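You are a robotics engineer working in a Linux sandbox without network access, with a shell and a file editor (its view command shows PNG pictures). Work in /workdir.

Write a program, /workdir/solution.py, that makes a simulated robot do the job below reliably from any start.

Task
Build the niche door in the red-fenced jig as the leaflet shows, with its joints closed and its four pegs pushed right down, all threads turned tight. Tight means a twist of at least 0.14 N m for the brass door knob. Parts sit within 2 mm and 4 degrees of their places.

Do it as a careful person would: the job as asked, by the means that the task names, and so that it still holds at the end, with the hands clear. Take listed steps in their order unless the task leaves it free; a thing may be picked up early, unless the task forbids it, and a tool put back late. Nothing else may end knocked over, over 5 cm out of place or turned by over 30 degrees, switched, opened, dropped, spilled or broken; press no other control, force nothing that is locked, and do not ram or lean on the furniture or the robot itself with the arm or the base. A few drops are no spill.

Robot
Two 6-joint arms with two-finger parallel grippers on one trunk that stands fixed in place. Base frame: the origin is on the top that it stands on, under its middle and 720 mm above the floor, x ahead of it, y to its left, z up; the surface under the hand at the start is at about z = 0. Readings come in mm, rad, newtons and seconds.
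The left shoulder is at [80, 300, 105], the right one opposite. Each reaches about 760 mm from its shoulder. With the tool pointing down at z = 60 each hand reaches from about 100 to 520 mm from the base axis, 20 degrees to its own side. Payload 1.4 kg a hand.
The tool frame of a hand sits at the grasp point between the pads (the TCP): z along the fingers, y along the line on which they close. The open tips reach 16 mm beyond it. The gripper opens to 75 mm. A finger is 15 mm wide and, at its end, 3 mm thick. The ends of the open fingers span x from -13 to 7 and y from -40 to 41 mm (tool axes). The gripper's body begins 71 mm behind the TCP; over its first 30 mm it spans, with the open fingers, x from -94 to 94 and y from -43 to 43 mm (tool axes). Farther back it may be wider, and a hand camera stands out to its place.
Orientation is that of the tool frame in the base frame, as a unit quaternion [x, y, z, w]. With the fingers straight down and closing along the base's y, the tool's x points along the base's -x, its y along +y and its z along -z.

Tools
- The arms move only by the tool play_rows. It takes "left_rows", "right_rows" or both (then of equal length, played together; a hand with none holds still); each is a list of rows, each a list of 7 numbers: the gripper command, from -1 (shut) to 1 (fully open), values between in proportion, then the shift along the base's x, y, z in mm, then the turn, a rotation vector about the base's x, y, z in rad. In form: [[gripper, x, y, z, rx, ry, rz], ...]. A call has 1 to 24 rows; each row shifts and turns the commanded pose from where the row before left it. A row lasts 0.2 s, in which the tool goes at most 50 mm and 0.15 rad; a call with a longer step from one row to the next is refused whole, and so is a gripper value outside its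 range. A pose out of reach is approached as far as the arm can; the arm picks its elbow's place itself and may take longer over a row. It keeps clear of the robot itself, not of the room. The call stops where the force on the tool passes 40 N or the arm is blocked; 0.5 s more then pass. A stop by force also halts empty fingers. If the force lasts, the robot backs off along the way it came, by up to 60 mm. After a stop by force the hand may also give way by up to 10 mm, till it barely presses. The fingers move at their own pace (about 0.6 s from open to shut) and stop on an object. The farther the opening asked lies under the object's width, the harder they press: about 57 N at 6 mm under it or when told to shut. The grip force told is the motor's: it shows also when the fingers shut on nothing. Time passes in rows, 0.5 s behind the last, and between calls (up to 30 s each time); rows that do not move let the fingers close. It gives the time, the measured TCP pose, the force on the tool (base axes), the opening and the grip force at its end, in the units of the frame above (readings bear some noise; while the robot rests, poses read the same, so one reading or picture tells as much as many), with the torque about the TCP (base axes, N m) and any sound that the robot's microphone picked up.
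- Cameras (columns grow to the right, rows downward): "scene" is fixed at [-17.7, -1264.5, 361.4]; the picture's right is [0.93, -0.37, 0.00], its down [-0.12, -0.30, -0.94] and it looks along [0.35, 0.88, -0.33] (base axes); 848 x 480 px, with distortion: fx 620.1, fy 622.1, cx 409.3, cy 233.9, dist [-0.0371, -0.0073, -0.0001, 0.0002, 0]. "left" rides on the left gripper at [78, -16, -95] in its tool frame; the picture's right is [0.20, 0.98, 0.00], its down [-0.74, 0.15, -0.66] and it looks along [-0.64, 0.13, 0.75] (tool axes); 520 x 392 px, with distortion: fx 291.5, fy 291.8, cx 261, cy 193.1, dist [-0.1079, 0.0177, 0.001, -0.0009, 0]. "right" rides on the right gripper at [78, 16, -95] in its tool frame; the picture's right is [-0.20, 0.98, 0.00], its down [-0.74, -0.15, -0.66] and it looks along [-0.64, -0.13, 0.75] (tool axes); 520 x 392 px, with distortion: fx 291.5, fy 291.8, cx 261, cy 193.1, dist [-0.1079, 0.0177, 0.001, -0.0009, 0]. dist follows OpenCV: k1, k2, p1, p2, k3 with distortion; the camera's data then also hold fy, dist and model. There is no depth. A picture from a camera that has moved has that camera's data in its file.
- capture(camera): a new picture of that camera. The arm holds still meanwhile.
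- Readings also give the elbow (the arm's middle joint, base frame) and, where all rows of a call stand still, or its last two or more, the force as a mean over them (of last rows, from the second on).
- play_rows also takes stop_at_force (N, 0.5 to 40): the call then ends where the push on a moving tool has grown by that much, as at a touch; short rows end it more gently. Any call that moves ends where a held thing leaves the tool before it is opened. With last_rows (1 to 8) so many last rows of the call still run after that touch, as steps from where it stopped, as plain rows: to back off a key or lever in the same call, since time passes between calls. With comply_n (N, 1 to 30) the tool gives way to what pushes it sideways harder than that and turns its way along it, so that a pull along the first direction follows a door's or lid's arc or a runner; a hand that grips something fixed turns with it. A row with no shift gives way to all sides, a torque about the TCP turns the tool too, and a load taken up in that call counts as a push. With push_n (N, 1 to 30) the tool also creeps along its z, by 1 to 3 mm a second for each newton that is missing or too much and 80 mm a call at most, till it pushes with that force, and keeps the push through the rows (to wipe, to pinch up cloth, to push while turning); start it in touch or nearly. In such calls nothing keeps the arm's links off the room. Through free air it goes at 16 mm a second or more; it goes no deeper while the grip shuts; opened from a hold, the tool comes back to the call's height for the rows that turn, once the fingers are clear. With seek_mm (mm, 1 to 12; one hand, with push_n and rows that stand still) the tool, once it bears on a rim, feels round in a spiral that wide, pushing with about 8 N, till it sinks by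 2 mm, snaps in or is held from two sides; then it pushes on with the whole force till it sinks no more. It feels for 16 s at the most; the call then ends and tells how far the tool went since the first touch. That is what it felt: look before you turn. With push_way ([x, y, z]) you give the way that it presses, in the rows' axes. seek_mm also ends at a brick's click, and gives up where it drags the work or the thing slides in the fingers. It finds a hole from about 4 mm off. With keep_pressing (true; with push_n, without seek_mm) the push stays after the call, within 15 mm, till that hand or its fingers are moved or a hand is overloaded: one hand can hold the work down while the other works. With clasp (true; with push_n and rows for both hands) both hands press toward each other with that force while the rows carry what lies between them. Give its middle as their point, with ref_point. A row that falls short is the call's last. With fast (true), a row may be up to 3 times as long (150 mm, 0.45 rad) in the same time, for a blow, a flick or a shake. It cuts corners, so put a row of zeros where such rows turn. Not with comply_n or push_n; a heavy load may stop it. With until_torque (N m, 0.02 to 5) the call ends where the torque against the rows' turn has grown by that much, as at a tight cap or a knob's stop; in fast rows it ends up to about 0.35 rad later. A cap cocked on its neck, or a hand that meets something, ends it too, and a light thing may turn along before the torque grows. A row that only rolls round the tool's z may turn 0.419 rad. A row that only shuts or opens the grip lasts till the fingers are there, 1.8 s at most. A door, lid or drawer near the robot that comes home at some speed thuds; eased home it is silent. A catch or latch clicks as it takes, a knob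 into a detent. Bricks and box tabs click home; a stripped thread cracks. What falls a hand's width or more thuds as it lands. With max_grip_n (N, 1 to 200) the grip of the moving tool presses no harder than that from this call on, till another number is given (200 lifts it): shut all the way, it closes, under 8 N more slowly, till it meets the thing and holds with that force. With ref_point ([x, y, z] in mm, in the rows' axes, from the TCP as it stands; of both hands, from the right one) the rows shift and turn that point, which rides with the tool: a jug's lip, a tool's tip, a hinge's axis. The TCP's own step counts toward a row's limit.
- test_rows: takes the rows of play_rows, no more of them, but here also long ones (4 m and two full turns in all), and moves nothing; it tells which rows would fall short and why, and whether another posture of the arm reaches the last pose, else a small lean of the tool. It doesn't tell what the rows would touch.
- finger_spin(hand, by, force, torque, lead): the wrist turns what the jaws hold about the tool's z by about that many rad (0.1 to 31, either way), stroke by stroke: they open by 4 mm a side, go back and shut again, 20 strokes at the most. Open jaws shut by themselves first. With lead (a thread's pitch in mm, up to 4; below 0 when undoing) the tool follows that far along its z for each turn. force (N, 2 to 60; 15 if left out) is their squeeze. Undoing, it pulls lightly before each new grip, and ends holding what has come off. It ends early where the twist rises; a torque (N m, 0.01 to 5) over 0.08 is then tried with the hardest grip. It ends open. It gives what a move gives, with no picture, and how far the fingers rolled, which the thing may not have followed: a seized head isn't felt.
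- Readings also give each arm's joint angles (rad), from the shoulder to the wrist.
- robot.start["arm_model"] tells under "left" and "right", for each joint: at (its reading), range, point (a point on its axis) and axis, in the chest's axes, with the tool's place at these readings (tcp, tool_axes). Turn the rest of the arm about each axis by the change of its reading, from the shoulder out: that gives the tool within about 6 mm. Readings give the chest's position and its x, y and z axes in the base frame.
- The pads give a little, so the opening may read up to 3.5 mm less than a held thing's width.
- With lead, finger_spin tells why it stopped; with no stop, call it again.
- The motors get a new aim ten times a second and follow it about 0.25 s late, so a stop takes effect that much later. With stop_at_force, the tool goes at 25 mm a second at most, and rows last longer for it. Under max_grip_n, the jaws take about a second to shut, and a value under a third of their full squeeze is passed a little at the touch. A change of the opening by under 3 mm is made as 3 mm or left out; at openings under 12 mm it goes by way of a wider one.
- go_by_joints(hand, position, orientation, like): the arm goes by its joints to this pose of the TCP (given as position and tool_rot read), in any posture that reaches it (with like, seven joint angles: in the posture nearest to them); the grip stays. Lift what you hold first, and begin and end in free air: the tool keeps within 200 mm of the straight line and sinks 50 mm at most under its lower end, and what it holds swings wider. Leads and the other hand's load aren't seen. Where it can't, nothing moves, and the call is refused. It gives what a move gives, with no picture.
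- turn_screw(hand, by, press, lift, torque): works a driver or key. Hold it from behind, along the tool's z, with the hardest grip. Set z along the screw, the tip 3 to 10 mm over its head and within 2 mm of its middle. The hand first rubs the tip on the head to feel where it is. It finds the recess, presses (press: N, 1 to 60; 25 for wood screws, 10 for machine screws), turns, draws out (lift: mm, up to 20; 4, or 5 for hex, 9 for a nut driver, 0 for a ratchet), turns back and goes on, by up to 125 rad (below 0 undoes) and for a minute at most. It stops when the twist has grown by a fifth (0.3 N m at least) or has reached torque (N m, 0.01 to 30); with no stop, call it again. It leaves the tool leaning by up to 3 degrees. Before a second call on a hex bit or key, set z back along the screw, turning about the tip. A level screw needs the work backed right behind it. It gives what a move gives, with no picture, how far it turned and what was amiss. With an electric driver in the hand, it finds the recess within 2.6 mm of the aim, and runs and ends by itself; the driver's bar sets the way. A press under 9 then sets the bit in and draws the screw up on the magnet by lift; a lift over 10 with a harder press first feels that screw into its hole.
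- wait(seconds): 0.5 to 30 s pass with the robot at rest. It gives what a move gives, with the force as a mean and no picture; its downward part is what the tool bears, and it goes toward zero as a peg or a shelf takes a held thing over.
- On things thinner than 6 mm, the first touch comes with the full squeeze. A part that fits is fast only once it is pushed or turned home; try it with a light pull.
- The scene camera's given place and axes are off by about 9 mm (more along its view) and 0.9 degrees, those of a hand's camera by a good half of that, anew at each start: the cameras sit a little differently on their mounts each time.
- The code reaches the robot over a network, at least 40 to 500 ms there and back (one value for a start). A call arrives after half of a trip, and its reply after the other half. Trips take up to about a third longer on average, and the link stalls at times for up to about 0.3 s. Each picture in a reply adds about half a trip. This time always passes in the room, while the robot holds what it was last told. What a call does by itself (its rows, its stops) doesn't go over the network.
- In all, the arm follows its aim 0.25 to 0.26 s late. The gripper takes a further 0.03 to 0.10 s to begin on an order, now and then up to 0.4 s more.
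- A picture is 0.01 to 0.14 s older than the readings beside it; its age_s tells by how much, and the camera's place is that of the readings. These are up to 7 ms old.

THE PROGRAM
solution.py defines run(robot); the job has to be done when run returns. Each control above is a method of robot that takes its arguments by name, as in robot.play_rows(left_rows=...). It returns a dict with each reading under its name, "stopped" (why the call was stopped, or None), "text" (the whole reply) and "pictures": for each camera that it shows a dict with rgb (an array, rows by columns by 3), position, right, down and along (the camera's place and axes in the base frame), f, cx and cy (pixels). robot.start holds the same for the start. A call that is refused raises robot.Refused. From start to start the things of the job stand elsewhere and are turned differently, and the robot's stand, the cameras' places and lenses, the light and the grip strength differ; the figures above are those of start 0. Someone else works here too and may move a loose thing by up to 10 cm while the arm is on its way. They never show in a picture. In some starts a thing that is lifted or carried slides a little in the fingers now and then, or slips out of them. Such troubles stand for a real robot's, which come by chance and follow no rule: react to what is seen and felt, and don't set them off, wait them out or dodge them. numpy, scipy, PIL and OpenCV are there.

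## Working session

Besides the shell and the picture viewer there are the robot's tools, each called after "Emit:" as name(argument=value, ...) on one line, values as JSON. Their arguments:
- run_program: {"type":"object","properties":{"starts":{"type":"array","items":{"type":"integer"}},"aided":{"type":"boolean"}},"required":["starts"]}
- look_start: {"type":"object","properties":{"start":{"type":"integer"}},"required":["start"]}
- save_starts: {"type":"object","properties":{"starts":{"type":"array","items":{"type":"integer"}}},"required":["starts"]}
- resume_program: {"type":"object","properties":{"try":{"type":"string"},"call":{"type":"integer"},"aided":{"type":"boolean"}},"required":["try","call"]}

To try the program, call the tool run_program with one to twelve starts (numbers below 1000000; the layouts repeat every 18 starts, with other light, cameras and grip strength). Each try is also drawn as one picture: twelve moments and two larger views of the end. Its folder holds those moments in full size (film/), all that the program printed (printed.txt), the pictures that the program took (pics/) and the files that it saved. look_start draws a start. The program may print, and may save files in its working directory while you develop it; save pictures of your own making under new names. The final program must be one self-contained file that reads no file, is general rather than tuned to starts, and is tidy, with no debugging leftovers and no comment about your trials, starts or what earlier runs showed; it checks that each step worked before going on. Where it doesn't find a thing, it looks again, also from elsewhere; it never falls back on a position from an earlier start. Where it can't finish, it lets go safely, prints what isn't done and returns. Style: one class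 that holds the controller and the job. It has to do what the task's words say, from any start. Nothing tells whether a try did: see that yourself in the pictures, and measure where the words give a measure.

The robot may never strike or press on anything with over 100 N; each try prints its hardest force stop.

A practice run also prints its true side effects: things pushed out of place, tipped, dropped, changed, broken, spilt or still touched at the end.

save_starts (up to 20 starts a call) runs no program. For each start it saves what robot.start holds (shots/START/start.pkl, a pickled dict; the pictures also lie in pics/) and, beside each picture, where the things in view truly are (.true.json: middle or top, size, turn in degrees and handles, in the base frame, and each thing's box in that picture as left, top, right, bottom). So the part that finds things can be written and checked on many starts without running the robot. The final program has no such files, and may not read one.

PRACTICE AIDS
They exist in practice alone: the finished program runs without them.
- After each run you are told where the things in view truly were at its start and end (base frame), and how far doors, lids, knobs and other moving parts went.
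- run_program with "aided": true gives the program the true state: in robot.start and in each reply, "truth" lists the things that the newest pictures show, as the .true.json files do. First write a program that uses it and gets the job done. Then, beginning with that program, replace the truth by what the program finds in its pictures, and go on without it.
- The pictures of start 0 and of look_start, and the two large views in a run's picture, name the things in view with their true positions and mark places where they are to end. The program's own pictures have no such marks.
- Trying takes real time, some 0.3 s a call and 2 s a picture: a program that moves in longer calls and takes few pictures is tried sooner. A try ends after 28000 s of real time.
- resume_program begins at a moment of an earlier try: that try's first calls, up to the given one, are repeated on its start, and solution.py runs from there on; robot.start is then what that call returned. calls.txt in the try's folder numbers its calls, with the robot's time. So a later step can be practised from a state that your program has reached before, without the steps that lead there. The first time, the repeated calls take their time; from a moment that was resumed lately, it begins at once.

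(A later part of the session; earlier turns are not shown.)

```bash
cd /workdir/dev; cat p4_class.py
```

```text
# ---------------------------------------------------------------- the job

WIDTHS = {"rail": 45.0, "studded stile": 45.0, "slat": 55.0, "peg": 10.0, "knob": 30.0}
TIP_HEIGHTS = {"rail": 8.7, "studded stile": 4.0, "slat": 3.0, "peg": 22.0, "knob": 9.0}
GRIP_SPANS = {"rail": 70.0, "studded stile": 90.0, "slat": 60.0}
# How much of its way a board is pushed, when the fingers have no more room beside it.
PUSHED = {"rail": 13.0, "studded stile": 15.0, "slat": 20.0}
# Where the fingertips find a hold for dragging a board: in a peg's hole, or else on its top.
DRAG_SPOTS = {"rail": (91.3, -1, 13), "studded stile": (103, 6.5, 19), "slat": (68, -6, 16)}
GRIP_ROOM = 20.0
LIGHT_GRIP, TURNING_GRIP, TIGHT = 8.0, 20.0, 0.45
SHUT = -0.97
REGRIP_COST = 4.5
# Where the cameras look from, about each arm's base: radius, height, pitch, and bearings toward the arm's own side.
RINGS = [(220, 180, 8, (87, 52, 17, -17, -52)), (280, 200, 17, (-65, -35, 0, 35, 70, 100)),
         (170, 140, 0, (100, 70, 35, 0, -35, -70))]
STILE_PLACES = {"grooved stile": flat(yaw=180), "studded stile": flat(0, -195)}
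RESTING = spread((1.5, 1.5, 0.1), (0.05, 0.05, 1.0))


def mouth_of(board, place):
    """How far from its place a board first meets what it slides into."""
    return -200.2 - place[1, 3] if board.kind == "slat" else -32.0


def doubt_of(kind, T, mm):
    """The spread of a resting pose T known to about so many mm; a board may be propped up, a peg sunk in a hole."""
    if kind in ROUND:
        return spread((mm, mm, 2.5 if T[2, 3] > PLATE_TOP + 1 and T[2, 2] > 0.9 else 0.1), (0.05, 0.05, 2 * min(mm, 6)))
    propped = kind in BOARDS and min(abs(T[2, 3]), abs(T[2, 3] - PLATE_TOP)) + 100 * size(T[2, :2]) > 1.5
    tilt = 1.5 if propped else 0.05
    return spread((mm, mm, 2 * tilt), (tilt, tilt, min(mm, 6) / 2))


def tip_depth(pitch):
    """How far the fingertips lie below the TCP."""
    cos, sin = np.cos(np.radians(pitch)), np.sin(np.radians(pitch))
    return np.maximum(15.8 * cos + 6.4 * sin, 11.8 * cos - 8.5 * sin)


def grip_poses(x, yaw, pitch, height):
    """Tool poses with the pads over x and the fingertips at a height."""
    poses = pointing(x, 0, 0, yaw, pitch) @ pose((0, 0, -9))
    poses[:, 2, 3] = height + tip_depth(pitch)
    return poses


class DoorBuilder:
    """Holds the estimate of the scene, the arms' controller and the steps of the job."""

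    def __init__(self, robot):
        self.robot, self.reading = robot, robot.start
        self.random = np.random.default_rng(0)
        self.covariance, self.arms, self.bodies = np.zeros((0, 0)), {}, []
        chest = frame(robot.start["chest position"], robot.start["chest axes"])
        for hand in HANDS:
            arm = self.arms[hand] = arm_geometry(robot.start["arm_model"][hand], chest)
            arm.error, arm.slot = ERROR_MEAN.copy(), self.allot(ERROR_SPREAD)
            arm.grip, arm.read, arm.aim, arm.anchored, arm.balked = 1.0, arm.tool, None, 0, []
            arm.camera = self.new_body("camera", nominal_mount(hand), spread((5.5, 3, 5), 0.7), hand)
            self.take_reading(hand, robot.start)
        self.jig, self.grooved, self.studded, self.knob, self.leaflet = (
            self.new_body(kind) for kind in ("jig", "grooved stile", "studded stile", "knob", "leaflet"))
        self.rails, self.slats, self.pegs = (
            [self.new_body(kind) for _ in range(count)] for kind, count in (("rail", 2), ("slat", 3), ("peg", 4)))
        self.trial, self.table_span, self.steps = self.new_body("trial"), None, self.leaflet_steps()
        self.troubles = (RuntimeError, robot.Refused)

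    # ---- the estimate

    def allot(self, deviations):
        used = len(self.covariance)
        self.covariance = np.pad(self.covariance, (0, len(deviations)))
        self.covariance[used:, used:] = np.diag(deviations ** 2)
        return np.arange(used, len(self.covariance))

    def new_body(self, kind, T=None, deviations=np.zeros(6), holder=None):
        """A body's T is its pose in its holder's tool frame, else in the base frame; None until it is found."""
        self.bodies.append(Record(kind=kind, shape=SHAPES.get(kind), T=T, holder=holder, slot=self.allot(deviations),
                                  fitted=False, last=None))
        return self.bodies[-1]

    def assume(self, body, T, deviations, holder=None):
        body.T, body.holder = T, holder
        self.covariance[body.slot] = self.covariance[:, body.slot] = 0
        self.loosen(body.slot, deviations)

    def loosen(self, slot, deviations):
        self.covariance[slot, slot] += deviations ** 2

    def loosen_together(self, bodies, deviations):
        """Allows for bodies having shifted and turned as one."""
        centre = np.mean([body.T[:3, 3] for body in bodies], axis=0)
        slots = np.concatenate([body.slot for body in bodies])
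        links = np.vstack([rigid_link(body.T[:3, 3] - centre) for body in bodies]) * deviations
        self.covariance[np.ix_(slots, slots)] += links @ links.T

    def attach(self, body, T, base, deviations):
        """Assumes a body at T that shares the uncertainty of the base that it sits in."""
        link, body.T, body.holder = rigid_link(T[:3, 3] - base.T[:3, 3]), T, None
        self.covariance[body.slot] = link @ self.covariance[base.slot]
        self.covariance[:, body.slot] = self.covariance[:, base.slot] @ link.T
        self.loosen(body.slot, deviations)

    def take_reading(self, hand, reading):
        """Moves an arm's estimate to a reading; what was known of its slack fades with the distance."""
        arm = self.arms[hand]
        read = pose(reading[hand + "_position"], Rotation.from_quat(reading[hand + "_tool_rot"]).as_rotvec())
        step, slack = between(arm.read, read), arm.slot[18:]
        kept = np.exp(-(size(step[:3]) + 200 * size(step[3:])) / 60)
        arm.error[18:] *= kept
        self.covariance[slack] *= kept
        self.covariance[:, slack] *= kept
        self.loosen(arm.slot, np.r_[0.01 * ERROR_SPREAD[:18], SLACK] * np.sqrt(1 - kept ** 2))
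        arm.read, arm.q = read, np.array(reading[hand + "_joint angles"])[JOINTS]
        arm.opening, arm.force = reading[hand + "_grip_width"], np.array(reading[hand + "_ft_force"])
        arm.torque = np.array(reading[hand + "_torque"])

    def tool(self, hand):
        return true_tool(self.arms[hand], self.arms[hand].error)

    def where(self, body):
        return body.T if body.holder is None else self.tool(body.holder) @ body.T

    def known(self):
        return [body for body in self.bodies if body.T is not None and body.shape and body.shape.solids]

    def held(self, hand):
        return next((body for body in self.known() if body.holder == hand), None)

    def sensitivity(self, body):
        """How a body's pose in the base frame depends on the filter's state."""
        rows = np.zeros((6, len(self.covariance)))
        rows[:, body.slot] = np.eye(6)
        if body.holder:
            arm, tool = self.arms[body.holder], self.tool(body.holder)
            nudged = true_tool(arm, arm.error + 1e-5 * np.eye(len(arm.error))) @ body.T
            rows[:, arm.slot] = between(tool @ body.T, nudged).T / 1e-5
            rows[:, body.slot] = np.kron(np.eye(2), tool[:3, :3])
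        return rows

    def fit(self, view, bodies, starts=1, guess=None):
        """The best fit of these bodies to a view, from one or several starts; the first may be guessed to lie elsewhere."""
        members = [self.arms[view.hand].camera] + bodies
        poses = np.array([self.where(body) for body in members])
        rows = np.vstack([self.sensitivity(body) for body in members])
        prior = rows @ self.covariance @ rows.T + np.diag(np.tile(spread(0.1, 0.04), len(members)) ** 2)
        scenery = [(body.shape, self.where(body)) for body in self.known() if not among(body, bodies)]
        best = None
        for attempt in range(starts):
            narrow = attempt == starts - 1 > 0 and guess is None
            start = np.linalg.cholesky(prior) @ self.random.normal(size=len(prior)) * (attempt > 0 and not narrow)
            if guess is not None:
                seen = np.eye(6, len(prior), 6)
                seen[:, :6] = -rigid_link(poses[1, :3, 3] - poses[0, :3, 3])
                miss = between(poses[1], guess) - seen @ start
                start += prior @ seen.T @ np.linalg.solve(seen @ prior @ seen.T + np.diag(spread(4, 2) ** 2), miss)
            fit = fit_edges(view, poses, [body.shape for body in bodies], scenery, prior, start, narrow)
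            if fit:
                fit.rows, fit.bodies = rows, bodies
                best = fit if best is None or fit.support > best.support else best
                if (best.shares >= 0.75)[best.counts > 0].all():
                    break
        return best

    def accept(self, fit):
        link = self.covariance @ fit.rows.T
        change = link @ fit.pull
        self.covariance -= link @ fit.gain @ link.T
        self.covariance = (self.covariance + self.covariance.T) / 2
        for arm in self.arms.values():
            arm.error += change[arm.slot]
        for body in self.bodies:
            if body.T is not None:
                body.T = moved(body.T, change[body.slot])

    def make_view(self, hand, picture, reading):
        free = unmasked(picture, self.arms[hand].camera.T, reading[hand + "_grip_width"])
        image = balanced(picture["rgb"])
        return Record(hand=hand, lens=picture, reading=reading, image=image, masks=colour_masks(image), free=free)

    def calibrate_mount(self, hand, picture):
        """Finds where the camera sits on the hand from the outline of the open fingers."""
        fingers = self.new_body("fingers", np.eye(4), holder=hand)
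        fingers.shape = finger_outline(self.arms[hand].opening)
        view = self.make_view(hand, picture, self.reading)
        view.free[:] = 1
        fit = self.fit(view, [fingers], starts=12)
        if fit and fit.shares[0] > 0.6:
            self.accept(fit)
            return True
        return False

    def study(self, view, starts=1):
        """Refines the estimate with a view; gives the bodies that it confirms."""
        self.take_reading(view.hand, view.reading)
        camera = self.where(self.arms[view.hand].camera)
        scene = [(body.shape, self.where(body)) for body in self.known()]
        bodies = [body for body, (shape, T) in zip(self.known(), scene)
                  if len(visible_edges(view, camera, shape, T, scene)[0]) >= (8 if body.holder else 12)]
        while bodies:
            fit = self.fit(view, bodies, starts)
            if fit is None:
                break
            if fit.shares.min() >= 0.5:
                self.accept(fit)
                return bodies
            bodies = [body for body, share in zip(bodies, fit.shares) if share >= 0.5 or share > fit.shares.min() + 0.2]
        return []

    def capture(self, hand):
        return self.make_view(hand, self.robot.capture(camera=hand)["pictures"][hand], self.reading)

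    def look(self, hand, part=None, starts=1):
        """Takes a picture and learns from it; tells whether it confirms the part."""
        return among(part, self.study(self.capture(hand), starts))

    # ---- room to move

    def heights(self, without=None, margin=4.0):
        """A map of how high things stand on the table, widened by a margin."""
        heights = np.zeros(MAP_SIZE, np.float32)
        solids = [carry(body.T, solid.corners) for body in self.known() if body is not without and not body.holder
                  for solid in body.shape.solids]
        solids += [lathe([(radius, top)], *arm.base[:2] + arm.error[12:14]) for arm in self.arms.values()
                   for radius, top in ((75, 8), (60, 170))]
        for corners in sorted(solids, key=lambda c: c[:, 2].max()):
            cells = np.round((corners[:, :2] - MAP_ORIGIN) / MAP_CELL).astype(np.int32)[:, ::-1]
            cv2.fillConvexPoly(heights, cv2.convexHull(cells.copy()), float(corners[:, 2].max()))
        width = 2 * int(margin / MAP_CELL) + 1
        return cv2.dilate(heights, cv2.getStructuringElement(cv2.MORPH_ELLIPSE, (width, width)))

    def clearance(self, hand, tools, opening, heights, load=None):
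        """How far the hand, its wrist and what it carries stay above everything, at these tool poses."""
        arm, points = self.arms[hand], hand_points(opening)
        if load:
            points = np.vstack([points, carry(load.T, load.shape.points[::5])])
        wrist, z = spot(tools, arm.wrist), tools[..., :3, 2]
        side = np.cross(UP, unit((wrist - arm.base) * [1, 1, 0]))
        motor = [wrist + 115 * unit(np.cross(z, side)) + 30 * (z + k * side) for k in (-1, 1)]
        points = np.concatenate([carry(tools, points), np.stack(motor, -2)], -2)
        return (points[..., 2] - height_at(heights, points)).min(-1)

    # ---- motion

    def note(self, reply):
        self.reading = {**self.reading, **reply}
        for hand in HANDS:
            self.take_reading(hand, self.reading)
        return reply["stopped"] or ("out of reach" if "out of reach" in reply.get("text", "") else None)

    def play(self, hand, steps, **options):
        """Plays steps of the commanded pose."""
        rows = [[self.arms[hand].grip, *map(float, step)] for step in steps]
        for first in range(0, len(rows), 24):
            stopped = self.note(self.robot.play_rows(**{hand + "_rows": rows[first:first + 24]}, **options))
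            if stopped or self.dropped(hand):
                self.arms[hand].aim = None
                self.arms[hand].balked += [] if self.dropped(hand) else [self.tool(hand)]
                raise RuntimeError(f"the {hand} arm was stopped: {stopped or 'it lost its load'}")

    def dropped(self, hand):
        load = self.held(hand)
        return load is not None and self.arms[hand].opening < WIDTHS[load.kind] - 6

    def press(self, hand, *path, force=np.zeros(3), stride=6.0):
        """Follows a path in touch with things, pressing with a force where they hold the tool to the path."""
        arm = self.arms[hand]
        aims = posture(arm, np.array([self.tool(hand), *path]))
        aims[1:] = [within_limits(arm, q, T) for q, T in zip(aims[1:], path)]
        aims[1:] += strain(arm, aims[1:], force)
        aims[0] = aims[0] if arm.aim is None else arm.aim
        reads = forward(arm, aims)[-1]
        steps = between(reads[:-1], reads[1:])
        parts = np.maximum(size(steps[:, :3]) / stride, size(steps[:, 3:]) / 0.12).astype(int) + 1
        arm.aim = aims[-1]
        self.play(hand, np.repeat(steps / parts[:, None], parts, axis=0))

    def glide(self, hand, *path, stride=20.0):
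        """Moves through free air."""
        self.press(hand, *path, stride=stride)
        self.arms[hand].aim = None

    def settle(self, hand, target, within=1.0):
        """Goes to a pose close by and takes out what the soft joints leave over; tells whether it came near."""
        free = self.arms[hand].force
        for attempt, bound in enumerate(within * np.array([1, 1, 1, 1.5, 2.5, 2.5])):
            miss = between(self.tool(hand), target)
            if size(miss[:3]) < bound and size(miss[3:]) < np.radians(0.4 * bound):
                break
            self.glide(hand, moved(target, -0.25 * miss * (attempt > 0)), stride=8.0)
            left = between(self.tool(hand), target)
            if self.arms[hand].force[2] - free[2] > 4.5 and left[2] < -2:
                self.glide(hand, moved(self.tool(hand), -left[:3]))
                return size(left[:3]) < 4
        return size(between(self.tool(hand), target)[:3]) < 4

    def travel(self, hand, target):
        """Goes up as far as needed, across by the joints, drawn in if that saves much height, and down to the target."""
        arm, load, start = self.arms[hand], self.held(hand), self.tool(hand)
        heights, opening = np.maximum(self.heights(margin=10), 30), 37.5 * (arm.grip + 1)
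        opening = arm.opening if load else max(opening, arm.opening)
        ways = zip(*combinations(np.arange(min(start[2, 3], target[2, 3]), 260, 8), [0, 60, 130]))
        for level, tuck in sorted(ways, key=lambda way: way[0] + 0.7 * way[1]):
            ends = np.array([moved(T, max(level - T[2, 3], 0) * UP) for T in (start, target)])
            first, last = inverse(arm, ends)
            count = int(max(np.abs(last - first) / [0.06, 0.06, 0.09, 0.1, 0.1, 0.1])) + 2
            path = forward(arm, np.linspace(first, last, count))[-1]
            path[:, 2, 3] = np.linspace(*ends[:, 2, 3], count)
            out, bow = path[:, :2, 3] - arm.base[:2], np.clip(2 * np.sin(np.linspace(0, np.pi, count)), 0, 1)
            path[:, :2, 3] -= unit(out) * np.clip(size(out) - 230, 0, tuck * bow)[:, None]
            path[[0, -1]] = ends
            dense = np.concatenate([moved(path[:-1], t * between(path[:-1], path[1:])) for t in (0, 0.33, 0.67, 1)])
            if self.clearance(hand, dense, opening, heights, load).min() > 12:
                self.glide(hand, *path, target, stride=28.0 if load else 40.0)
                return
        raise RuntimeError(f"the {hand} arm has no free way")

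    def set_opening(self, hand, opening, force=200):
        self.arms[hand].grip = float(np.clip(opening / 37.5 - 1, -1, 1))
        self.play(hand, np.zeros((1, 6)), max_grip_n=force)

    def park(self, hand):
        arm, yaw = self.arms[hand], 80.0 if hand == "left" else -80.0
        target = flat(*arm.base, yaw) @ pointing(210, 0, 130, 0, 5)
        if size(between(self.tool(hand), target)[:3]) > 30:
            self.travel(hand, target)

    def take_turn(self, hand):
        """Gets the other arm out of this one's way."""
        self.park(HANDS[1 - HANDS.index(hand)])
```

```bash
cd /workdir/dev; cat p5_search.py p6_handling.py
```

```text
    # ---- finding things

    def revisit(self, view):
        """Puts the estimate back to the moment of a view and marks the pixels that known things leave open.

        Unexplained pixels show no known thing; vacant ones may also show the bare wood or the fence.
        """
        self.take_reading(view.hand, view.reading)
        view.camera = self.where(self.arms[view.hand].camera)
        masks = {(PLATE,): view.free.copy(), (PLATE, FENCE, PINE, OAK, BEAD): view.free.copy()}
        for body in self.known():
            for solid in body.shape.solids:
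                points = carry(self.where(body), solid.corners)
                points = np.linspace(points[:, None], points[None], 7 if len(points) < 13 else 2).reshape(-1, 3)
                uv = project(view.lens, view.camera, points)
                uv = uv[uv[:, 0] != UNSEEN].round().astype(np.int32)
                for spared, mask in masks.items():
                    if len(uv) and solid.material not in spared:
                        cv2.fillConvexPoly(mask, cv2.convexHull(uv), 0)
        view.unexplained, view.vacant = (cv2.erode(mask, np.ones((5, 5))) for mask in masks.values())

    def fit_jig(self, view, guess=None):
        """The fit of the jig with its stile to a view, or None if there is no fair one."""
        self.take_reading(view.hand, view.reading)
        if not any(arm.anchored for arm in self.arms.values()):
            self.assume(self.jig, guess, np.zeros(6))
            self.assume(self.grooved, guess @ flat(0, 0, PLATE_TOP, 180), RESTING)
            self.loosen_together([self.jig, self.grooved], spread((15, 15, 0), (0, 0, 4)))
        fit = self.fit(view, [self.jig, self.grooved], 3, guess)
        return fit if fit and fit.shares.min() > 0.6 and fit.counts.min() > 60 and fit.surprise < 60 else None

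    def anchor(self, arm, views):
        """Ties an arm to the jig by the three views that fit best, each in its turn, as clutter misleads some."""
        guesses = []
        for view in views:
            self.revisit(view)
            view.unexplained = view.free
            guesses += footprint_guesses(view, "jig", np.zeros(MAP_SIZE))
        options = [(guess.view, guess.poses[0]) for guess in sorted(guesses, key=lambda guess: -guess.score)[:7]]
        while options and arm.anchored < 3:
            supports = [fit.support if (fit := self.fit_jig(*option)) else 0 for option in options]
            fit = self.fit_jig(*options.pop(np.argmax(supports)))
            if not fit or fit.support < 0:
                break
            self.accept(fit)
            arm.anchored, options = arm.anchored + 1, [(view, None) for view, _ in options]
        if not any(arm.anchored for arm in self.arms.values()):
            self.jig.T = self.grooved.T = None

    def witnesses(self, views, kind, T):
        """The few views that show a thing at T best."""
        points = carry(T, SHAPES[kind].points[::4])
        shown = [sample(view.free, project(view.lens, view.camera, points[None])).mean() for view in views]
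        worth = [share / size(view.camera[:3, 3] - T[:3, 3]) ** 2 for share, view in zip(shown, views)]
        return [views[k] for k in np.argsort(worth)[::-1][:4] if shown[k] > 0.3 and worth[k] > 0.3 * max(worth)]

    def weigh(self, kind, T, origin, witnesses):
        """Fits a guess to the view that it came from, and finds how well the witnesses bear it out."""
        body, fits = self.trial, []
        body.kind, body.shape = kind, SHAPES[kind]
        self.assume(body, T, doubt_of(kind, T, 25 if kind == "leaflet" else 8))
        self.take_reading(origin.hand, origin.reading)
        fit = self.fit(origin, [body], starts=8)
        if fit and fit.shares[0] > 0.6:
            self.assume(body, fit.poses[1], doubt_of(kind, T, 2.5))
            for view in witnesses:
                self.take_reading(view.hand, view.reading)
                fits.append(self.fit(view, [body], starts=2))
        fits, T, body.T = [fit for fit in fits if fit], body.T, None
        credible = fits and np.average([fit.shares[0] for fit in fits], weights=[fit.counts[0] for fit in fits]) > 0.6
        return Record(kind=kind, T=T, support=sum(fit.support for fit in fits) if credible else -np.inf)

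    def missing(self, kinds):
        return [body for body in self.bodies if body.kind in kinds and body.T is None and body is not self.trial]

    def occupied(self, kind, point):
        """Whether a known part is at this point; pegs and the knob may sit within a board."""
        return any((solid.faces[:, :3] @ spot(inv(self.where(body)), point) + solid.faces[:, 3]).max() < 4
                   for body in self.known() if body is not self.jig and (kind not in ROUND or body.kind in ROUND)
                   for solid in body.shape.solids)

    def seats(self, part):
        """The poses close to where a round part was lost at which it would sit, more or less deep, in a seat."""
        places = [self.door(step.place) @ step.place for step in self.steps if step.parts[0].kind == part.kind]
        return [moved(T, lift * UP) for T in places if part.kind in ROUND and size((T - part.last)[:2, 3]) < 60
                for lift in (0, 5, 10)]

    def discover(self, views, kinds):
        """Finds in the views what is missing of these kinds of things, which may be taken for each other."""
        guesses, heights = [], self.heights(margin=0)
        for view in views if self.missing(kinds) else []:
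            self.revisit(view)
            for kind in kinds:
                guesses += (blob_guesses if kind in ROUND else footprint_guesses)(view, kind, heights)
        for part in self.missing(kinds):
            if part.last is not None:
                guesses.append(fallen_guess(views, part, heights, self.random))
                guesses[-1].poses += self.seats(part)
        guesses.sort(key=lambda guess: -guess.score)
        for _ in range(25):
            guesses = [guess for guess in guesses if guess.view is None or not self.occupied(guess.kind, guess.centre)]
            if not guesses or not self.missing(kinds):
                break
            first = guesses[0]
            reach = (70, 20, 99) if first.kind in BOARDS else 5 if first.kind in ROUND else (40, 150, 99)
            near = [g for g in guesses if (np.abs((g.centre - first.centre) @ first.poses[0][:3, :3]) < reach).all()]
            rivals = [g for kind in kinds for g in [g for g in near if g.kind == kind][:4 // len(kinds)]]
            guesses = [guess for guess in guesses if not among(guess, rivals)]
            witnesses = self.witnesses(views, first.kind, first.poses[0])
            best = max((self.weigh(g.kind, T, g.view or [*witnesses, *views][0], witnesses) for g in rivals for T in g.poses),
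                       key=lambda trial: trial.support)
            self.debug_guess(first, best)
            if best.support > 8 and self.missing([best.kind]) and not self.occupied(best.kind, spot(best.T, 10 * UP)):
                body = self.missing([best.kind])[0]
                self.assume(body, best.T, doubt_of(best.kind, best.T, 3))
                for view in witnesses:
                    self.study(view, starts=2)

    def debug_guess(self, guess, best):
        pass

    def examine(self, views):
        """Finds in the views what is still missing."""
        for hand, arm in self.arms.items():
            if not arm.anchored:
                self.anchor(arm, [view for view in views if view.hand == hand])
        views = [view for view in views if self.arms[view.hand].anchored]
        for view in views:
            self.revisit(view)
        for view in sorted(views, key=lambda view: size(view.camera[:2, 3] - self.jig.T[:2, 3])):
            self.study(view, starts=3)
        for kinds in (["leaflet"], BOARDS, ROUND):
            self.discover(views, kinds)
        for hand in HANDS:
            self.take_reading(hand, self.reading)

    def vantages(self, rings, shift=0):
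        return [(hand, flat(*self.arms[hand].base, side * (bearing + shift)) @ pointing(radius, 0, height, 0, pitch))
                for hand, side in zip(HANDS, (1, -1)) for radius, height, pitch, bearings in rings for bearing in bearings]

    def viewpoints(self, point, distance):
        """A few easy tool poses from which a hand camera sees a point from different sides, clear of the fingers."""
        yaw, pitch = combinations(np.arange(0, 360, 30), [0, 10, 20, 30, 40])
        tools = pointing(*point, yaw, pitch) @ pose(distance * np.array([0.37, 0, -0.93]) - [78, 0, -94])
        heights = np.maximum(self.heights(margin=20), 40) + 15
        costs = np.array([self.effort(hand, tools, 0, heights) + pitch / 25
                          + size(tools[:, :3, 3] - self.tool(hand)[:3, 3]) / 400 for hand in HANDS])
        for _ in range(3):
            hand, choice = np.unravel_index(costs.argmin(), costs.shape)
            if np.isfinite(costs[hand, choice]):
                yield HANDS[hand], tools[choice]
            costs[:, np.abs(wrap(yaw - yaw[choice])) < 50] = np.inf

    def look_from(self, hand, T):
        self.take_turn(hand)
        self.arms[hand].grip = SHUT
        self.travel(hand, T)
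        return self.capture(hand)

    def tour(self, vantages):
        self.examine([self.look_from(hand, T) for hand, T in vantages])

    def survey(self):
        """Calibrates the cameras and looks round until the jig and all parts are found."""
        for hand in HANDS:
            self.calibrate_mount(hand, self.robot.start["pictures"][hand])
        for rings, shift in ((RINGS[:2], 0), (RINGS[2:], 0), (RINGS, -15)):
            self.tour(self.vantages(rings, shift))
            if not self.missing(SHAPES) and all(arm.anchored for arm in self.arms.values()):
                break
        if self.missing(["jig", *WIDTHS]):
            raise RuntimeError("not found: " + ", ".join(body.kind for body in self.missing(SHAPES)))
        self.table_span = [extreme(body.T[1, 3] for body in self.known()) for extreme in (min, max)]

    def search(self, part):
        """Finds a part anew, looking first around where it was."""
        last = part.last = self.where(part)
        rounds = [list(self.viewpoints(last[:3, 3] * [1, 1, 0], 300))]
        for shift in (0, -15):
            vantages = self.vantages(RINGS, shift)
            order = np.argsort([size(spot(T, (-130, 0, 0))[:2] - last[:2, 3]) for _, T in vantages])
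            rounds += [[vantages[k] for k in sorted(batch)] for batch in np.split(order, [4, 12])]
        part.T = part.holder = None
        try:
            for vantages in rounds[:2 if part.fitted else None]:
                self.tour(vantages)
                if part.T is not None:
                    return
            if not part.fitted:
                raise RuntimeError(f"the {part.kind} shows nowhere")
        finally:
            if part.T is None:
                self.assume(part, last, RESTING)

    # ---- choosing grips

    def grips(self, part):
        """Tool poses in the part's frame with their costs, and the part's turns that leave it looking the same."""
        if part.kind in ROUND:
            offset, yaw, pitch, roll = combinations([0], [0], [0, 8, 16, 24, 32, 40, 46, 51, -10, -20], [0])
            ways = flat(yaw=np.arange(0, 360, 5))
        else:
            offset, yaw, pitch, roll = combinations(np.array([0, 0.4, -0.4, 0.8, -0.8]) * GRIP_SPANS[part.kind], [0, 180],
                                                    [0, 10, 20, 28, 35, -12], [0, 9, -9])
            ways = np.eye(4)[None]
        poses = about(0, roll) @ grip_poses(offset, yaw, pitch, TIP_HEIGHTS[part.kind])
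        poses[:, 1:3, 3] += np.c_[roll / 6, np.abs(roll) / 3]
        if part.kind in ROUND:
            # A lying part is taken near its top at a slant, so that the opposite slant stands it up; or just to move it.
            top, height = (11, 0.8) if part.kind == "peg" else (1, 5)
            lying = grip_poses([top, top, 0, 0, 0], [180, 0, 0, 0, 0], np.array([47, -38, 0, 15, 30]), height)
            poses = np.vstack([poses, inv(ATTITUDES[part.kind][1]) @ lying])
            offset, roll, pitch = np.r_[offset, np.zeros(5)], np.r_[roll, np.zeros(5)], np.r_[pitch, -43, 52, 90, 105, 120]
        if part.kind == "peg":
            ways = np.vstack([ways, pose((0, 0, 36)) @ about(1, 180) @ ways])
        return Record(poses=poses, pitch=pitch, roll=roll, ways=ways,
                      costs=np.abs(pitch) / 25 + np.abs(offset) / 40 + 0.3 * (pitch < 0))

    def effort(self, hand, tools, opening, heights):
        """How awkward these tool poses are for an arm, more so where it has balked; infinite where it cannot work."""
        arm = self.arms[hand]
        room = np.minimum(leeway(arm, tools), leeway(arm, moved(tools, 35 * UP)) + 0.08)
        cost = np.where(room > -0.01, 0.2 / np.clip(room, 0.05, 0.4) - 0.2 + 200 * np.maximum(0.05 - room, 0), np.inf)
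        cost += np.maximum(170 - size((tools[..., :3, 3] - arm.base)[..., :2]), 0) / 15
        for T in arm.balked:
            cost += 5 * ((size((tools - T)[..., :2, 3]) < 35) & ((tools * T)[..., :3, :3].sum((-1, -2)) > 2.96))
        possible = np.isfinite(cost)
        if possible.any():
            free = self.clearance(hand, tools[possible], opening, heights) > -1
            cost[possible] += np.where(free, 0, np.inf)
        return cost

    def resting_places(self, part):
        """Level places on the table or the jig's plate: poses by position and yaw, and which of them are free."""
        low, high = np.clip(self.table_span, -470, 470)
        x, y, yaw = (v.reshape(-1, 12) for v in
                     combinations(np.arange(170, 460, 45), np.arange(low, high, 45), np.arange(0, 360, 30)))
        places = flat(x, y, 0, yaw)
        if part.kind in ROUND:
            places = np.vstack([places, places @ ATTITUDES[part.kind][1]])
        under = height_at(self.heights(part, margin=16), carry(places, part.shape.points[::3]))
        level = under.max(-1)
        places[..., 2, 3] += level
        free = (level - under.min(-1) < 0.5) & (level < PLATE_TOP + 1)
        return places[free.any(1)], free[free.any(1)]

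    def plan(self, parts, goals, upright=False):
        """The next carry: one of the parts to one of the goals, or else to a place where it can be taken anew.

        Each goal is a list of poses that the part must be brought to in one grip.
        """
        direct, indirect = [], []
        for part in parts:
            grips, heights, width = self.grips(part), self.heights(part), WIDTHS[part.kind]
            takes = part.T @ grips.ways[:, None] @ grips.poses
            starts, ends = {}, {}
            for hand in HANDS:
                start = self.effort(hand, takes, width + GRIP_ROOM, heights) + np.abs(grips.roll) / 4
                end = self.effort(hand, goals[:, :, None] @ grips.poses, width + 6, heights).max(1) + 1.5 * grips.costs
                end[:, upright & (grips.pitch != 0) | (grips.roll != 0)] = np.inf
                end += 1.5 * ((goals[:, None, -1] @ grips.poses)[..., 1, 0] > 0.7) * (part.kind == "rail")
                starts[hand], ends[hand] = start, end
                grip = np.argmin(start.min(0) + end.min(0))
                way, goal = start[:, grip].argmin(), end[:, grip].argmin()
                direct.append(Record(cost=start[way, grip] + end[goal, grip], part=part, hand=hand, goal=goal,
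                                     way=grips.ways[way], hold=grips.poses[grip], rest=None))
            indirect.append((part, grips, heights, starts, ends))
        plans = direct
        if min(plan.cost for plan in direct) > REGRIP_COST:
            plans = direct + [plan for options in indirect for plan in self.stop_overs(goals, *options)]
        best = min(plans, key=lambda plan: plan.cost)
        return best if np.isfinite(best.cost) else None

    def stop_overs(self, goals, part, grips, heights, starts, ends):
        """For each hand, the best carry to a resting place: one that allows the last carry, or else lies nearer."""
        places, free = self.resting_places(part)
        if not len(places) or not any(np.isfinite(end.min()) for end in ends.values()):
            return
        there = {hand: self.effort(hand, places[:, :, None] @ grips.poses, WIDTHS[part.kind] + GRIP_ROOM, heights)
                 + np.where(free, 0, np.inf)[..., None] for hand in HANDS}
        onward = np.min([(there[hand] + ends[hand].min(0)).min(-1) for hand in HANDS], axis=0)
        if part.kind in ROUND:
            standing = places[..., 2, 2] > 0.5
            slanted = np.min([there[hand][..., -5:-3].min(-1) for hand in HANDS], axis=0)
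            onward = np.where(standing, onward.min(1, keepdims=True), np.minimum(onward, slanted + 2 * REGRIP_COST))
        goal = goals[:, 0, :2, 3].mean(0)
        distance = size(places[..., :2, 3] - goal)
        nearer = np.where(distance < size(part.T[:2, 3] - goal) - 60, 30 + distance / 50, np.inf)
        onward = np.minimum(onward, nearer) + distance / 400
        for hand in HANDS:
            cost = there[hand] + starts[hand].min(0) + np.minimum(grips.costs, 2.5) / 2 + onward[..., None]
            place, yaw, grip = np.unravel_index(cost.argmin(), cost.shape)
            way = starts[hand][:, grip].argmin()
            yield Record(cost=cost[place, yaw, grip] + REGRIP_COST - 1, part=part, hand=hand, goal=None,
                         way=grips.ways[way], hold=grips.poses[grip], rest=places[place, yaw])

    # ---- taking and putting down

    def fetch(self, parts, goals, upright=False, lift=20):
        """Gets one of the parts into a grip that suits one of the goals; gives the plan that did it."""
        for _ in range(8):
            plan = self.plan(parts, goals, upright)
            if plan is None and lift and parts[0].kind in BOARDS:
                self.drag(parts)
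                continue
            if plan is None or plan.rest is not None and not lift:
                break
            if plan.part.kind in ROUND:
                plan.part.T, plan.way = plan.part.T @ plan.way, np.eye(4)
            if self.take(plan.hand, plan.part, plan.way @ plan.hold):
                self.rise(plan.hand, lift)
                if plan.rest is None:
                    return plan
                self.put_down(plan.hand, plan.part, plan.rest)
        raise RuntimeError(f"no {parts[0].kind} could be taken")

    def drag(self, parts):
        """Draws a board that no grip suits toward an arm and into the open, with the shut fingertips on one of its ends."""
        options = []
        steps = carry(flat(yaw=np.arange(0, 360, 30)), [(55, 0, 0)])[:, 0]
        for part in parts:
            outline = carry(part.T, part.shape.points[::3])
            swept = outline + steps[:, None, None] * np.array([0.3, 0.6, 1.1])[:, None, None]
            blocked = (height_at(self.heights(part, margin=2), swept) > part.T[2, 3] + 1).any((1, 2))
            crowded = (height_at(self.heights(part, margin=26), outline + steps[:, None]) > part.T[2, 3] + 1).mean(1)
            for tip in carry(part.T, DRAG_SPOTS[part.kind] * np.array([[1, 1, 1], [-1, 1, 1]])):
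                for hand, arm in self.arms.items():
                    out = tip - arm.base
                    pitch = np.arange(0, 48, 6)
                    tools = pose(tip) @ grip_poses(0, np.degrees(np.arctan2(out[1], out[0])), pitch, 0)
                    cost = self.effort(hand, tools, 0, self.heights(part)) + pitch / 30
                    gain = 10 * crowded + np.abs(size(out + steps) - 350) / 40 + np.where(blocked, np.inf, 0)
                    options.append((cost.min() + gain.min(), part, hand, tools[cost.argmin()], steps[gain.argmin()]))
        cost, part, hand, tool, step = min(options, key=lambda option: option[0])
        if not np.isfinite(cost):
            raise RuntimeError(f"no {part.kind} can be reached")
        self.take_turn(hand)
        self.arms[hand].grip = SHUT
        self.travel(hand, moved(tool, 25 * UP))
        tool = inv(part.T) @ tool
        if self.sight(hand, part):
            tool = part.T @ tool
            self.settle(hand, moved(tool, 4 * UP), within=2.0)
            for share in np.linspace(0, 1, 5):
                self.press(hand, moved(tool, share * step), force=-4 * UP + 2 * share * unit(step), stride=4.0)
            went = between(tool, self.tool(hand))[:3] * [1, 1, 0]
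            self.press(hand, self.tool(hand))
            self.rise(hand, 50)
            lever = tool[:3, 3] - part.T[:3, 3]
            turn = np.cross(lever, went)[2] / (lever[:2] @ lever[:2] + GRIP_SPANS[part.kind] ** 2 / 2)
            self.assume(part, moved(part.T, np.r_[went - np.cross(turn * UP, lever), turn * UP]), spread((8, 8, 0.1), (0.05, 0.05, 6)))
            self.debug("dragged", np.r_[went, 0, 0, turn])
            self.sight(hand, part)

    def sight(self, hand, part):
        """Looks for a part where it is expected, and around there; tells whether it has kept its place."""
        before = part.T
        self.loosen(part.slot, spread((3, 3, 0), (0, 0, 0 if part.kind in ROUND else 2)))
        if not self.look(hand, part, starts=4):
            self.search(part)
            return False
        return size(between(before, part.T)[:3]) < 12

    def take(self, hand, part, grip):
        """Grips a part; False if that has to be planned anew."""
        width = WIDTHS[part.kind]
        self.take_turn(hand)
        self.arms[hand].grip = (width + GRIP_ROOM) / 37.5 - 1
        self.travel(hand, moved(part.T @ grip, 35 * UP))
        if not self.sight(hand, part):
            return False
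        self.settle(hand, moved(part.T @ grip, 30 * UP), within=2.0)
        self.glide(hand, moved(part.T @ grip, 4 * UP), stride=10.0)
        if not (self.look(hand, part) and self.settle(hand, part.T @ grip)):
            self.rise(hand, 35)
            return False
        lying = inv(self.tool(hand)) @ part.T
        self.set_opening(hand, 0)
        if abs(self.arms[hand].opening - width + 1) > 3.5:
            self.set_opening(hand, width + GRIP_ROOM)
            self.rise(hand, 35)
            return False
        lying[1, 3] -= spot(lying, spot(inv(lying), (0, 0, 9)) * [part.kind in BOARDS, 0, 1])[1]
        self.assume(part, lying, spread((1.5, 0.3, 1.5), (0.7 if part.kind in ROUND else 0.3, 1.5, 0.5)), hand)
        return True

    def rise(self, hand, height):
        self.glide(hand, moved(self.tool(hand), height * UP), stride=12.0)

    def tool_for(self, part, T):
        """The tool pose that puts a held part at T."""
        return T @ inv(part.T)

    def check_hold(self, hand, part):
        """Measures how a held part lies in the fingers, where it may have slid; False if it should show and does not."""
        view, T = self.capture(hand), self.where(part)
        if len(visible_edges(view, self.where(self.arms[hand].camera), part.shape, T, [(part.shape, T)])[0]) < 12:
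            self.study(view)
            return True
        for scale, starts in ((1, 4), (4, 16)):
            self.loosen(part.slot, spread((1.5 * scale, 0.1, 1.5 * scale), (0.1, 1.5 * scale, 0.1)))
            if among(part, self.study(view, starts)):
                return True
        return False

    def let_go(self, hand, part, rest, room=GRIP_ROOM):
        """Opens the fingers from a part that rests as at the given pose, wherever it has got to on that level."""
        rest = moved(rest, between(rest, self.where(part)) * [1, 1, 0, 0, 0, 1])
        self.assume(part, rest, doubt_of(part.kind, rest, 2))
        self.set_opening(hand, WIDTHS[part.kind] + room)

    def put_down(self, hand, part, T):
        self.travel(hand, self.tool_for(part, moved(T, 15 * UP)))
        self.check_hold(hand, part)
        self.settle(hand, self.tool_for(part, moved(T, 4 * UP)), within=1.2)
        for push in (1, 2, 3.5):
            self.press(hand, self.tool_for(part, T), force=-push * UP, stride=3.0)
            if self.where(part)[2, 3] < T[2, 3] + 0.3:
                break
        self.let_go(hand, part, T)
        self.rise(hand, 35)
        self.look(hand, part)

    def set_aside(self, hand, part):
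        """Puts a held part down at a free place close by."""
        places, free = self.resting_places(part)
        places = places[free]
        cost = self.effort(hand, places @ inv(part.T), WIDTHS[part.kind] + GRIP_ROOM, self.heights())
        cost += size(places[:, :2, 3] - self.tool(hand)[:2, 3]) / 100 + 5 * (places[:, 2, 2] < 0.5)
        self.put_down(hand, part, places[cost.argmin()])
```

```bash
cd /workdir/dev; cat p7_job.py
```

```text
    # ---- sliding the boards together

    def stile_at(self, place):
        """The stile that a place is reckoned from: a peg or the knob goes by the one that it sits in."""
        return self.studded if place[2, 3] > 0 and place[1, 3] < -100 else self.grooved

    def door(self, place=np.eye(4)):
        """The door's frame as seen from a place: on the plate under the grooved stile's middle, with the jig's axes."""
        stile = self.stile_at(place)
        return stile.T @ inv(STILE_PLACES[stile.kind])

    def offset(self, part, place):
        """How far a part is from its place: shift in the door's axes, then turn."""
        door = self.jig.T @ flat(z=PLATE_TOP) if part is self.grooved else self.door(place)
        return between(place, inv(door) @ self.where(part))

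    def begun(self, parts, place):
        """The part, if any, that lies at a place or on its way into it."""
        for part in parts:
            miss = self.offset(part, place)
            if part.kind in ROUND:
                if size(miss[:2]) < 5 and miss[2] < (13 if part.kind == "peg" else 9) and self.where(part)[2, 2] > 0.9:
                    return part
            elif abs(miss[0]) < 15 and mouth_of(part, place) - 8 < miss[1] < 25 and abs(miss[2]) < 4 and abs(miss[5]) < 0.4:
                return part
        return None

    def guided(self, board, place):
        """Whether a board is so far in, with both of its corners, that a push will bring it home."""
        miss = self.offset(board, place)
        enough = min(mouth_of(board, place) + 40, -PUSHED[board.kind] - 8)
        return self.begun([board], place) is board and miss[1] - 80 * abs(miss[5]) > enough and abs(miss[5]) < 0.07

    def unsettle(self, part, mm):
        """Allows for the door's parts, and one that is being added, having been shifted by about so many mm."""
        touched = [body for body in self.known()
                   if (body.fitted or body is part or body is self.grooved) and not body.holder]
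        self.loosen_together(touched, spread((0.5, 1.5 * mm, 0), (0, 0, 0.2)))
        for body in touched:
            self.loosen(body.slot, spread(0.15, 0) if body.kind in ROUND else spread((0.5, mm, 0), (0, 0, 0.4)))
        return touched

    def review(self, hand, part):
        """Looks at the door after it was touched; tells whether the part shows."""
        self.unsettle(part, 1)
        return self.look(hand, part, starts=4)

    def confirm(self, hand, part):
        """Finds where a part lies that was just let go: from here, from higher up, or else by a search."""
        if not self.review(hand, part):
            self.rise(hand, 30)
            self.loosen(part.slot, spread((3, 4, 3 * (part.kind in ROUND)), (0, 0, 3)))
            if not self.look(hand, part, starts=12):
                self.search(part)

    def inspect(self, part):
        """Looks at the door from above, then at each part that has not shown, and searches for it if need be."""
        closed = self.begun([self.studded], STILE_PLACES["studded stile"])
        unseen = [body for body in self.unsettle(part, 3) if not (closed and body.kind in ("rail", "slat"))]
        vantages, target = islice(self.viewpoints(spot(self.door(), (0, -100, 19)), 280), 1), None
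        while unseen:
            for hand, T in vantages:
                shown = self.study(self.look_from(hand, T), starts=8)
                unseen = [body for body in unseen if not (among(body, shown) and self.pinned(body))]
                if not among(target, unseen):
                    break
            if among(target, unseen):
                self.search(unseen.pop(0))
            if unseen:
                target = unseen[0]
                vantages = self.viewpoints(spot(target.T, 19 * UP), 250)

    def pinned(self, body):
        """Whether the pictures have fixed how far a part is slid into the jig."""
        return self.covariance[body.slot[1], body.slot[1]] < self.covariance[self.jig.slot[1], self.jig.slot[1]] + 5

    def lay_down(self, parts, place, short, aside=0.0):
        """Lays one of the parts on the plate before its mouth, in a grip that reaches to short mm before its place.

        A part that is stuck on its way is drawn back instead. Gives the slide that starts there, with a light grip,
        so that the part lies flat.
        """
        stuck, start = self.begun(parts, place), np.array([aside, mouth_of(parts[0], place) - 11, 0])
        goals = self.door() @ pose([[start, (0, -short, 0)]]) @ place
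        plan = self.fetch([stuck], goals, lift=0) if stuck else self.fetch(parts, goals)
        hand, part = plan.hand, plan.part
        if not stuck:
            self.travel(hand, self.tool_for(part, self.door() @ pose(start + 14 * UP) @ place))
            if not self.check_hold(hand, part):
                raise RuntimeError(f"the {part.kind} does not show in the fingers")
            self.settle(hand, self.tool_for(part, self.door() @ pose(start + 10 * UP) @ place), within=1.2)
            self.look(hand)
        slide = Record(hand=hand, part=part, door=self.door(), home=place @ inv(part.T), place=place, pivot=spot(place, 10 * UP))
        if stuck:
            for y in np.linspace(self.progress(slide)[1], start[1], 6)[1:]:
                self.lean(slide, (0, y, 0), (0, -1.5, -1))
        else:
            self.settle(hand, slide.door @ pose(start + 3 * UP) @ slide.home)
        self.lean(slide, start, (0, 0, -2))
        self.set_opening(hand, 0, LIGHT_GRIP)
        slide.opening = self.arms[hand].opening
        return slide

    def progress(self, slide):
        """Where the slide's pivot, which rides with the tool, is from its end, in the door's axes."""
        return spot(inv(slide.door) @ self.tool(slide.hand) @ inv(slide.home), slide.pivot) - slide.pivot

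    def lean(self, slide, offset, force, yaw=0.0, stride=6.0):
        """Sends the pivot to an offset from the slide's end, pressing with a force; both are in the door's axes."""
        self.press(slide.hand, slide.door @ flat(*(slide.pivot + offset), yaw) @ pose(-slide.pivot) @ slide.home,
                   force=slide.door[:3, :3] @ force, stride=stride)
        self.debug(f"  lean {np.round(offset, 1)} {np.round(force, 1)} {yaw}", np.r_[self.progress(slide), between(slide.home, inv(slide.door) @ self.tool(slide.hand))[3:]], True)

    def twisted(self, slide):
        """Whether the board has caught and turned in the light grip, which pries the fingers apart."""
        return self.arms[slide.hand].opening > slide.opening + 1.2

    def advance(self, slide, goal, sideways=0.0, aside=0.0):
        """Slides on in short pushes; tells whether the part got to the goal."""
        push = 1.5
        while push < 6 and not self.twisted(slide):
            before = self.progress(slide)[1]
            self.lean(slide, (aside, min(before + 16, goal), 0), (sideways, push, -2))
            if self.progress(slide)[1] > goal - 2:
                return True
            push += 2 * (self.progress(slide)[1] < before + 3)
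        return False

    def creep(self, slide, goal, sideways, yaw):
        """Slides on in steps too light to twist a part that catches; tells whether it got to the goal."""
        stalls = 0
        while self.progress(slide)[1] < goal - 1.5:
            if stalls == 3 or self.twisted(slide):
                return False
            before = self.progress(slide)[1]
            self.lean(slide, (0.6 * sideways, min(before + 4, goal), 0), (sideways, 1 + 0.75 * stalls, -2), yaw, stride=2.0)
            stalls = stalls + 1 if self.progress(slide)[1] < before + 1.5 else 0
        return True

    def thread_in(self, slide, mouth):
        """Works a slat into the rails' grooves: askew with one corner, then, moved over to that side, with the other.

        It does not push on while it moves over, or it would drag the loose rail along that it has come up against.
        """
        for sideways in (2.0, 2.5, 3.0, -2.0, -2.5, -3.0, 3.5, -3.5):
            skew = 4 * np.sign(sideways)
            if abs(sideways) in (2, 3.5):
                self.lean(slide, (0, mouth - 9, 0), (0, -1, -2), skew / 2)
            self.lean(slide, (-0.5 * sideways, mouth - 4, 0), (-0.8 * sideways, -0.5, -2), skew)
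            self.creep(slide, mouth + 3.5, -0.6 * sideways, skew)
            self.lean(slide, (0.6 * sideways, min(self.progress(slide)[1], mouth + 3), 0), (sideways, -0.3, -2), 0.75 * skew)
            if self.creep(slide, mouth + 17, 0.8 * sideways, skew / 4):
                return True
        return False

    def feel_on(self, slide, mouth):
        """Works the studded stile onto the rails' tenons, sweeping it sideways along their ends."""
        for sweep in (1.5, -1.5, 2.0, -2.0, 2.5, -2.5, 3.0, -3.0):
            self.lean(slide, (0, mouth - 8, 0), (-sweep / 2, 0, -2), -np.sign(sweep))
            if self.creep(slide, mouth + 14, -0.7 * sweep, -np.sign(sweep)) or self.creep(slide, mouth + 14, sweep, 0):
                return True
        return False

    def leave(self, slide, room):
        """Lets go of the board where it is, which may be short of where the fingers have got to."""
        self.lean(slide, self.progress(slide) * [1, 1, 0], (0, 0, 0))
        self.let_go(slide.hand, slide.part, slide.door @ slide.place, room)
        beyond = max(self.offset(slide.part, slide.place)[1], 0)
        self.assume(slide.part, moved(slide.part.T, -beyond * slide.door[:3, 1]), spread((1.5, 2 + beyond, 0.1), (0.05, 0.05, 1.5)))

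    def slide_rail(self, rails, place):
        """Leads the tenon into the stile's groove, along it to the mortise, and home."""
        rail, out = self.begun(rails, place), np.sign(place[0, 3])
        if rail is None or not self.guided(rail, place):
            slide = self.lay_down(rails, place, 0, -3.5 * out)
            self.advance(slide, -27, aside=-2.5 * out)
            for sideways in (3, 4.5, 6):
                here = self.progress(slide)[1]
                self.lean(slide, (0, here, 0), (sideways * out, 0, -2), yaw=-sideways * out / 1.5)
                self.lean(slide, (0, here + 4, 0), (sideways * out / 2, 3, -2), yaw=-sideways * out / 3)
                self.advance(slide, 0, sideways=out)
                if self.progress(slide)[1] > -18:
                    self.lean(slide, (0, 0, 0), (2 * out, 5, -2))
                    break
            self.leave(slide, 12)
            # The inner finger nudges the rail against the fence, which leaves the most room for the slats.
            rail, here = slide.part, self.progress(slide)[1]
            self.lean(slide, (0, here, 3), (0, 0, 0))
            self.lean(slide, (7 * out, here, 3), (2 * out, 0, 0))
            self.lean(slide, (out, here, 3), (0, 0, 0))
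            self.glide(slide.hand, slide.door @ pose((out, here, 45)) @ slide.home, stride=10.0)
            self.confirm(slide.hand, rail)
            self.debug("left at", self.offset(rail, place), True)
        if self.guided(rail, place) and self.offset(rail, place)[1] < -1.5:
            self.push_home(rail, place)
        return rail

    def slide_board(self, boards, place):
        """Slides a slat or the studded stile in as far as the leading finger has room, and pushes it home."""
        board, short = self.begun(boards, place), PUSHED[boards[0].kind]
        if board is None or not self.guided(board, place):
            slide = self.lay_down(boards, place, short)
            if (self.thread_in if slide.part.kind == "slat" else self.feel_on)(slide, mouth_of(slide.part, place)):
                self.advance(slide, -short)
            self.leave(slide, 7)
            self.glide(slide.hand, slide.door @ pose(self.progress(slide) * [1, 1, 0] + 35 * UP) @ slide.home, stride=10.0)
            board = slide.part
            self.confirm(slide.hand, board)
            self.debug("left at", self.offset(board, place), True)
        if self.guided(board, place):
            self.push_home(board, place)
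        return board

    def stance(self, points, yaws, heights):
        """The hand and the tool's axes that bring the shut fingertips most easily to all of these points."""
        yaw, pitch = combinations(yaws, [0, 10, 20, 28, 35])
        axes = grip_poses(0, yaw, pitch, 0)
        tools = pose(points)[:, None] @ axes
        costs = np.array([self.effort(hand, tools, 0, heights).max(0) + pitch / 15 for hand in HANDS])
        if not np.isfinite(costs.min()):
            raise RuntimeError("a place on the door cannot be reached")
        hand, choice = np.unravel_index(costs.argmin(), costs.shape)
        return HANDS[hand], axes[choice]

    def push_home(self, part, place, aside=0.0):
        """Pushes a part toward the back fence with the shut fingertips, harder as long as it is short of its place."""
        door, gap = self.door(), self.offset(part, place)[1]
        tip = np.array([place[0, 3] + aside, carry(place, part.shape.points)[:, 1].min() - 3.5, 3])
        hand, axes = self.stance(carry(door, [tip + [0, gap - 8, 0], tip - [0, 4, 0]]),
                                 heading(door) + np.array([0, 180]), self.heights(part))
        home = inv(door) @ pose(spot(door, tip)) @ axes
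        slide = Record(hand=hand, door=door, home=home, pivot=home[:3, 3])
        self.take_turn(hand)
        self.arms[hand].grip = SHUT
        self.travel(hand, door @ pose((0, gap - 9, 18)) @ slide.home)
        self.look(hand)
        self.settle(hand, door @ pose((0, gap - 9, 0)) @ slide.home, within=1.5)
        for force in (1.5, 4, 10, 17, 25):
            while True:
                before = self.progress(slide)[1]
                self.lean(slide, (0, min(before + 16, 0), 0), (0, force, 0))
                if not before + 3 < self.progress(slide)[1] < -3:
                    break
            if force >= 10 and self.progress(slide)[1] > 0:
                break
        reached = min(self.progress(slide)[1], 0)
        self.lean(slide, (0, reached - 6, 0), (0, 0, 0))
        self.glide(hand, door @ pose((0, reached - 8, 50)) @ slide.home)
        self.assume(part, door @ pose((0, reached, 0)) @ place, spread((1, 3, 0.1), (0.05, 0.05, 1)))
        slack = self.offset(self.grooved, STILE_PLACES[self.grooved.kind])[1]
        for body in self.unsettle(part, abs(slack) / 3):
            body.T = moved(body.T, -slack * door[:3, 1])
        self.confirm(hand, part)
        self.debug("pushed to", self.offset(part, place), True)

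    def debug(self, what, step, quiet=False):
        (self.say if quiet else self.tell)(what, np.r_[step[:3], np.degrees(step[3:])].round(1))
```

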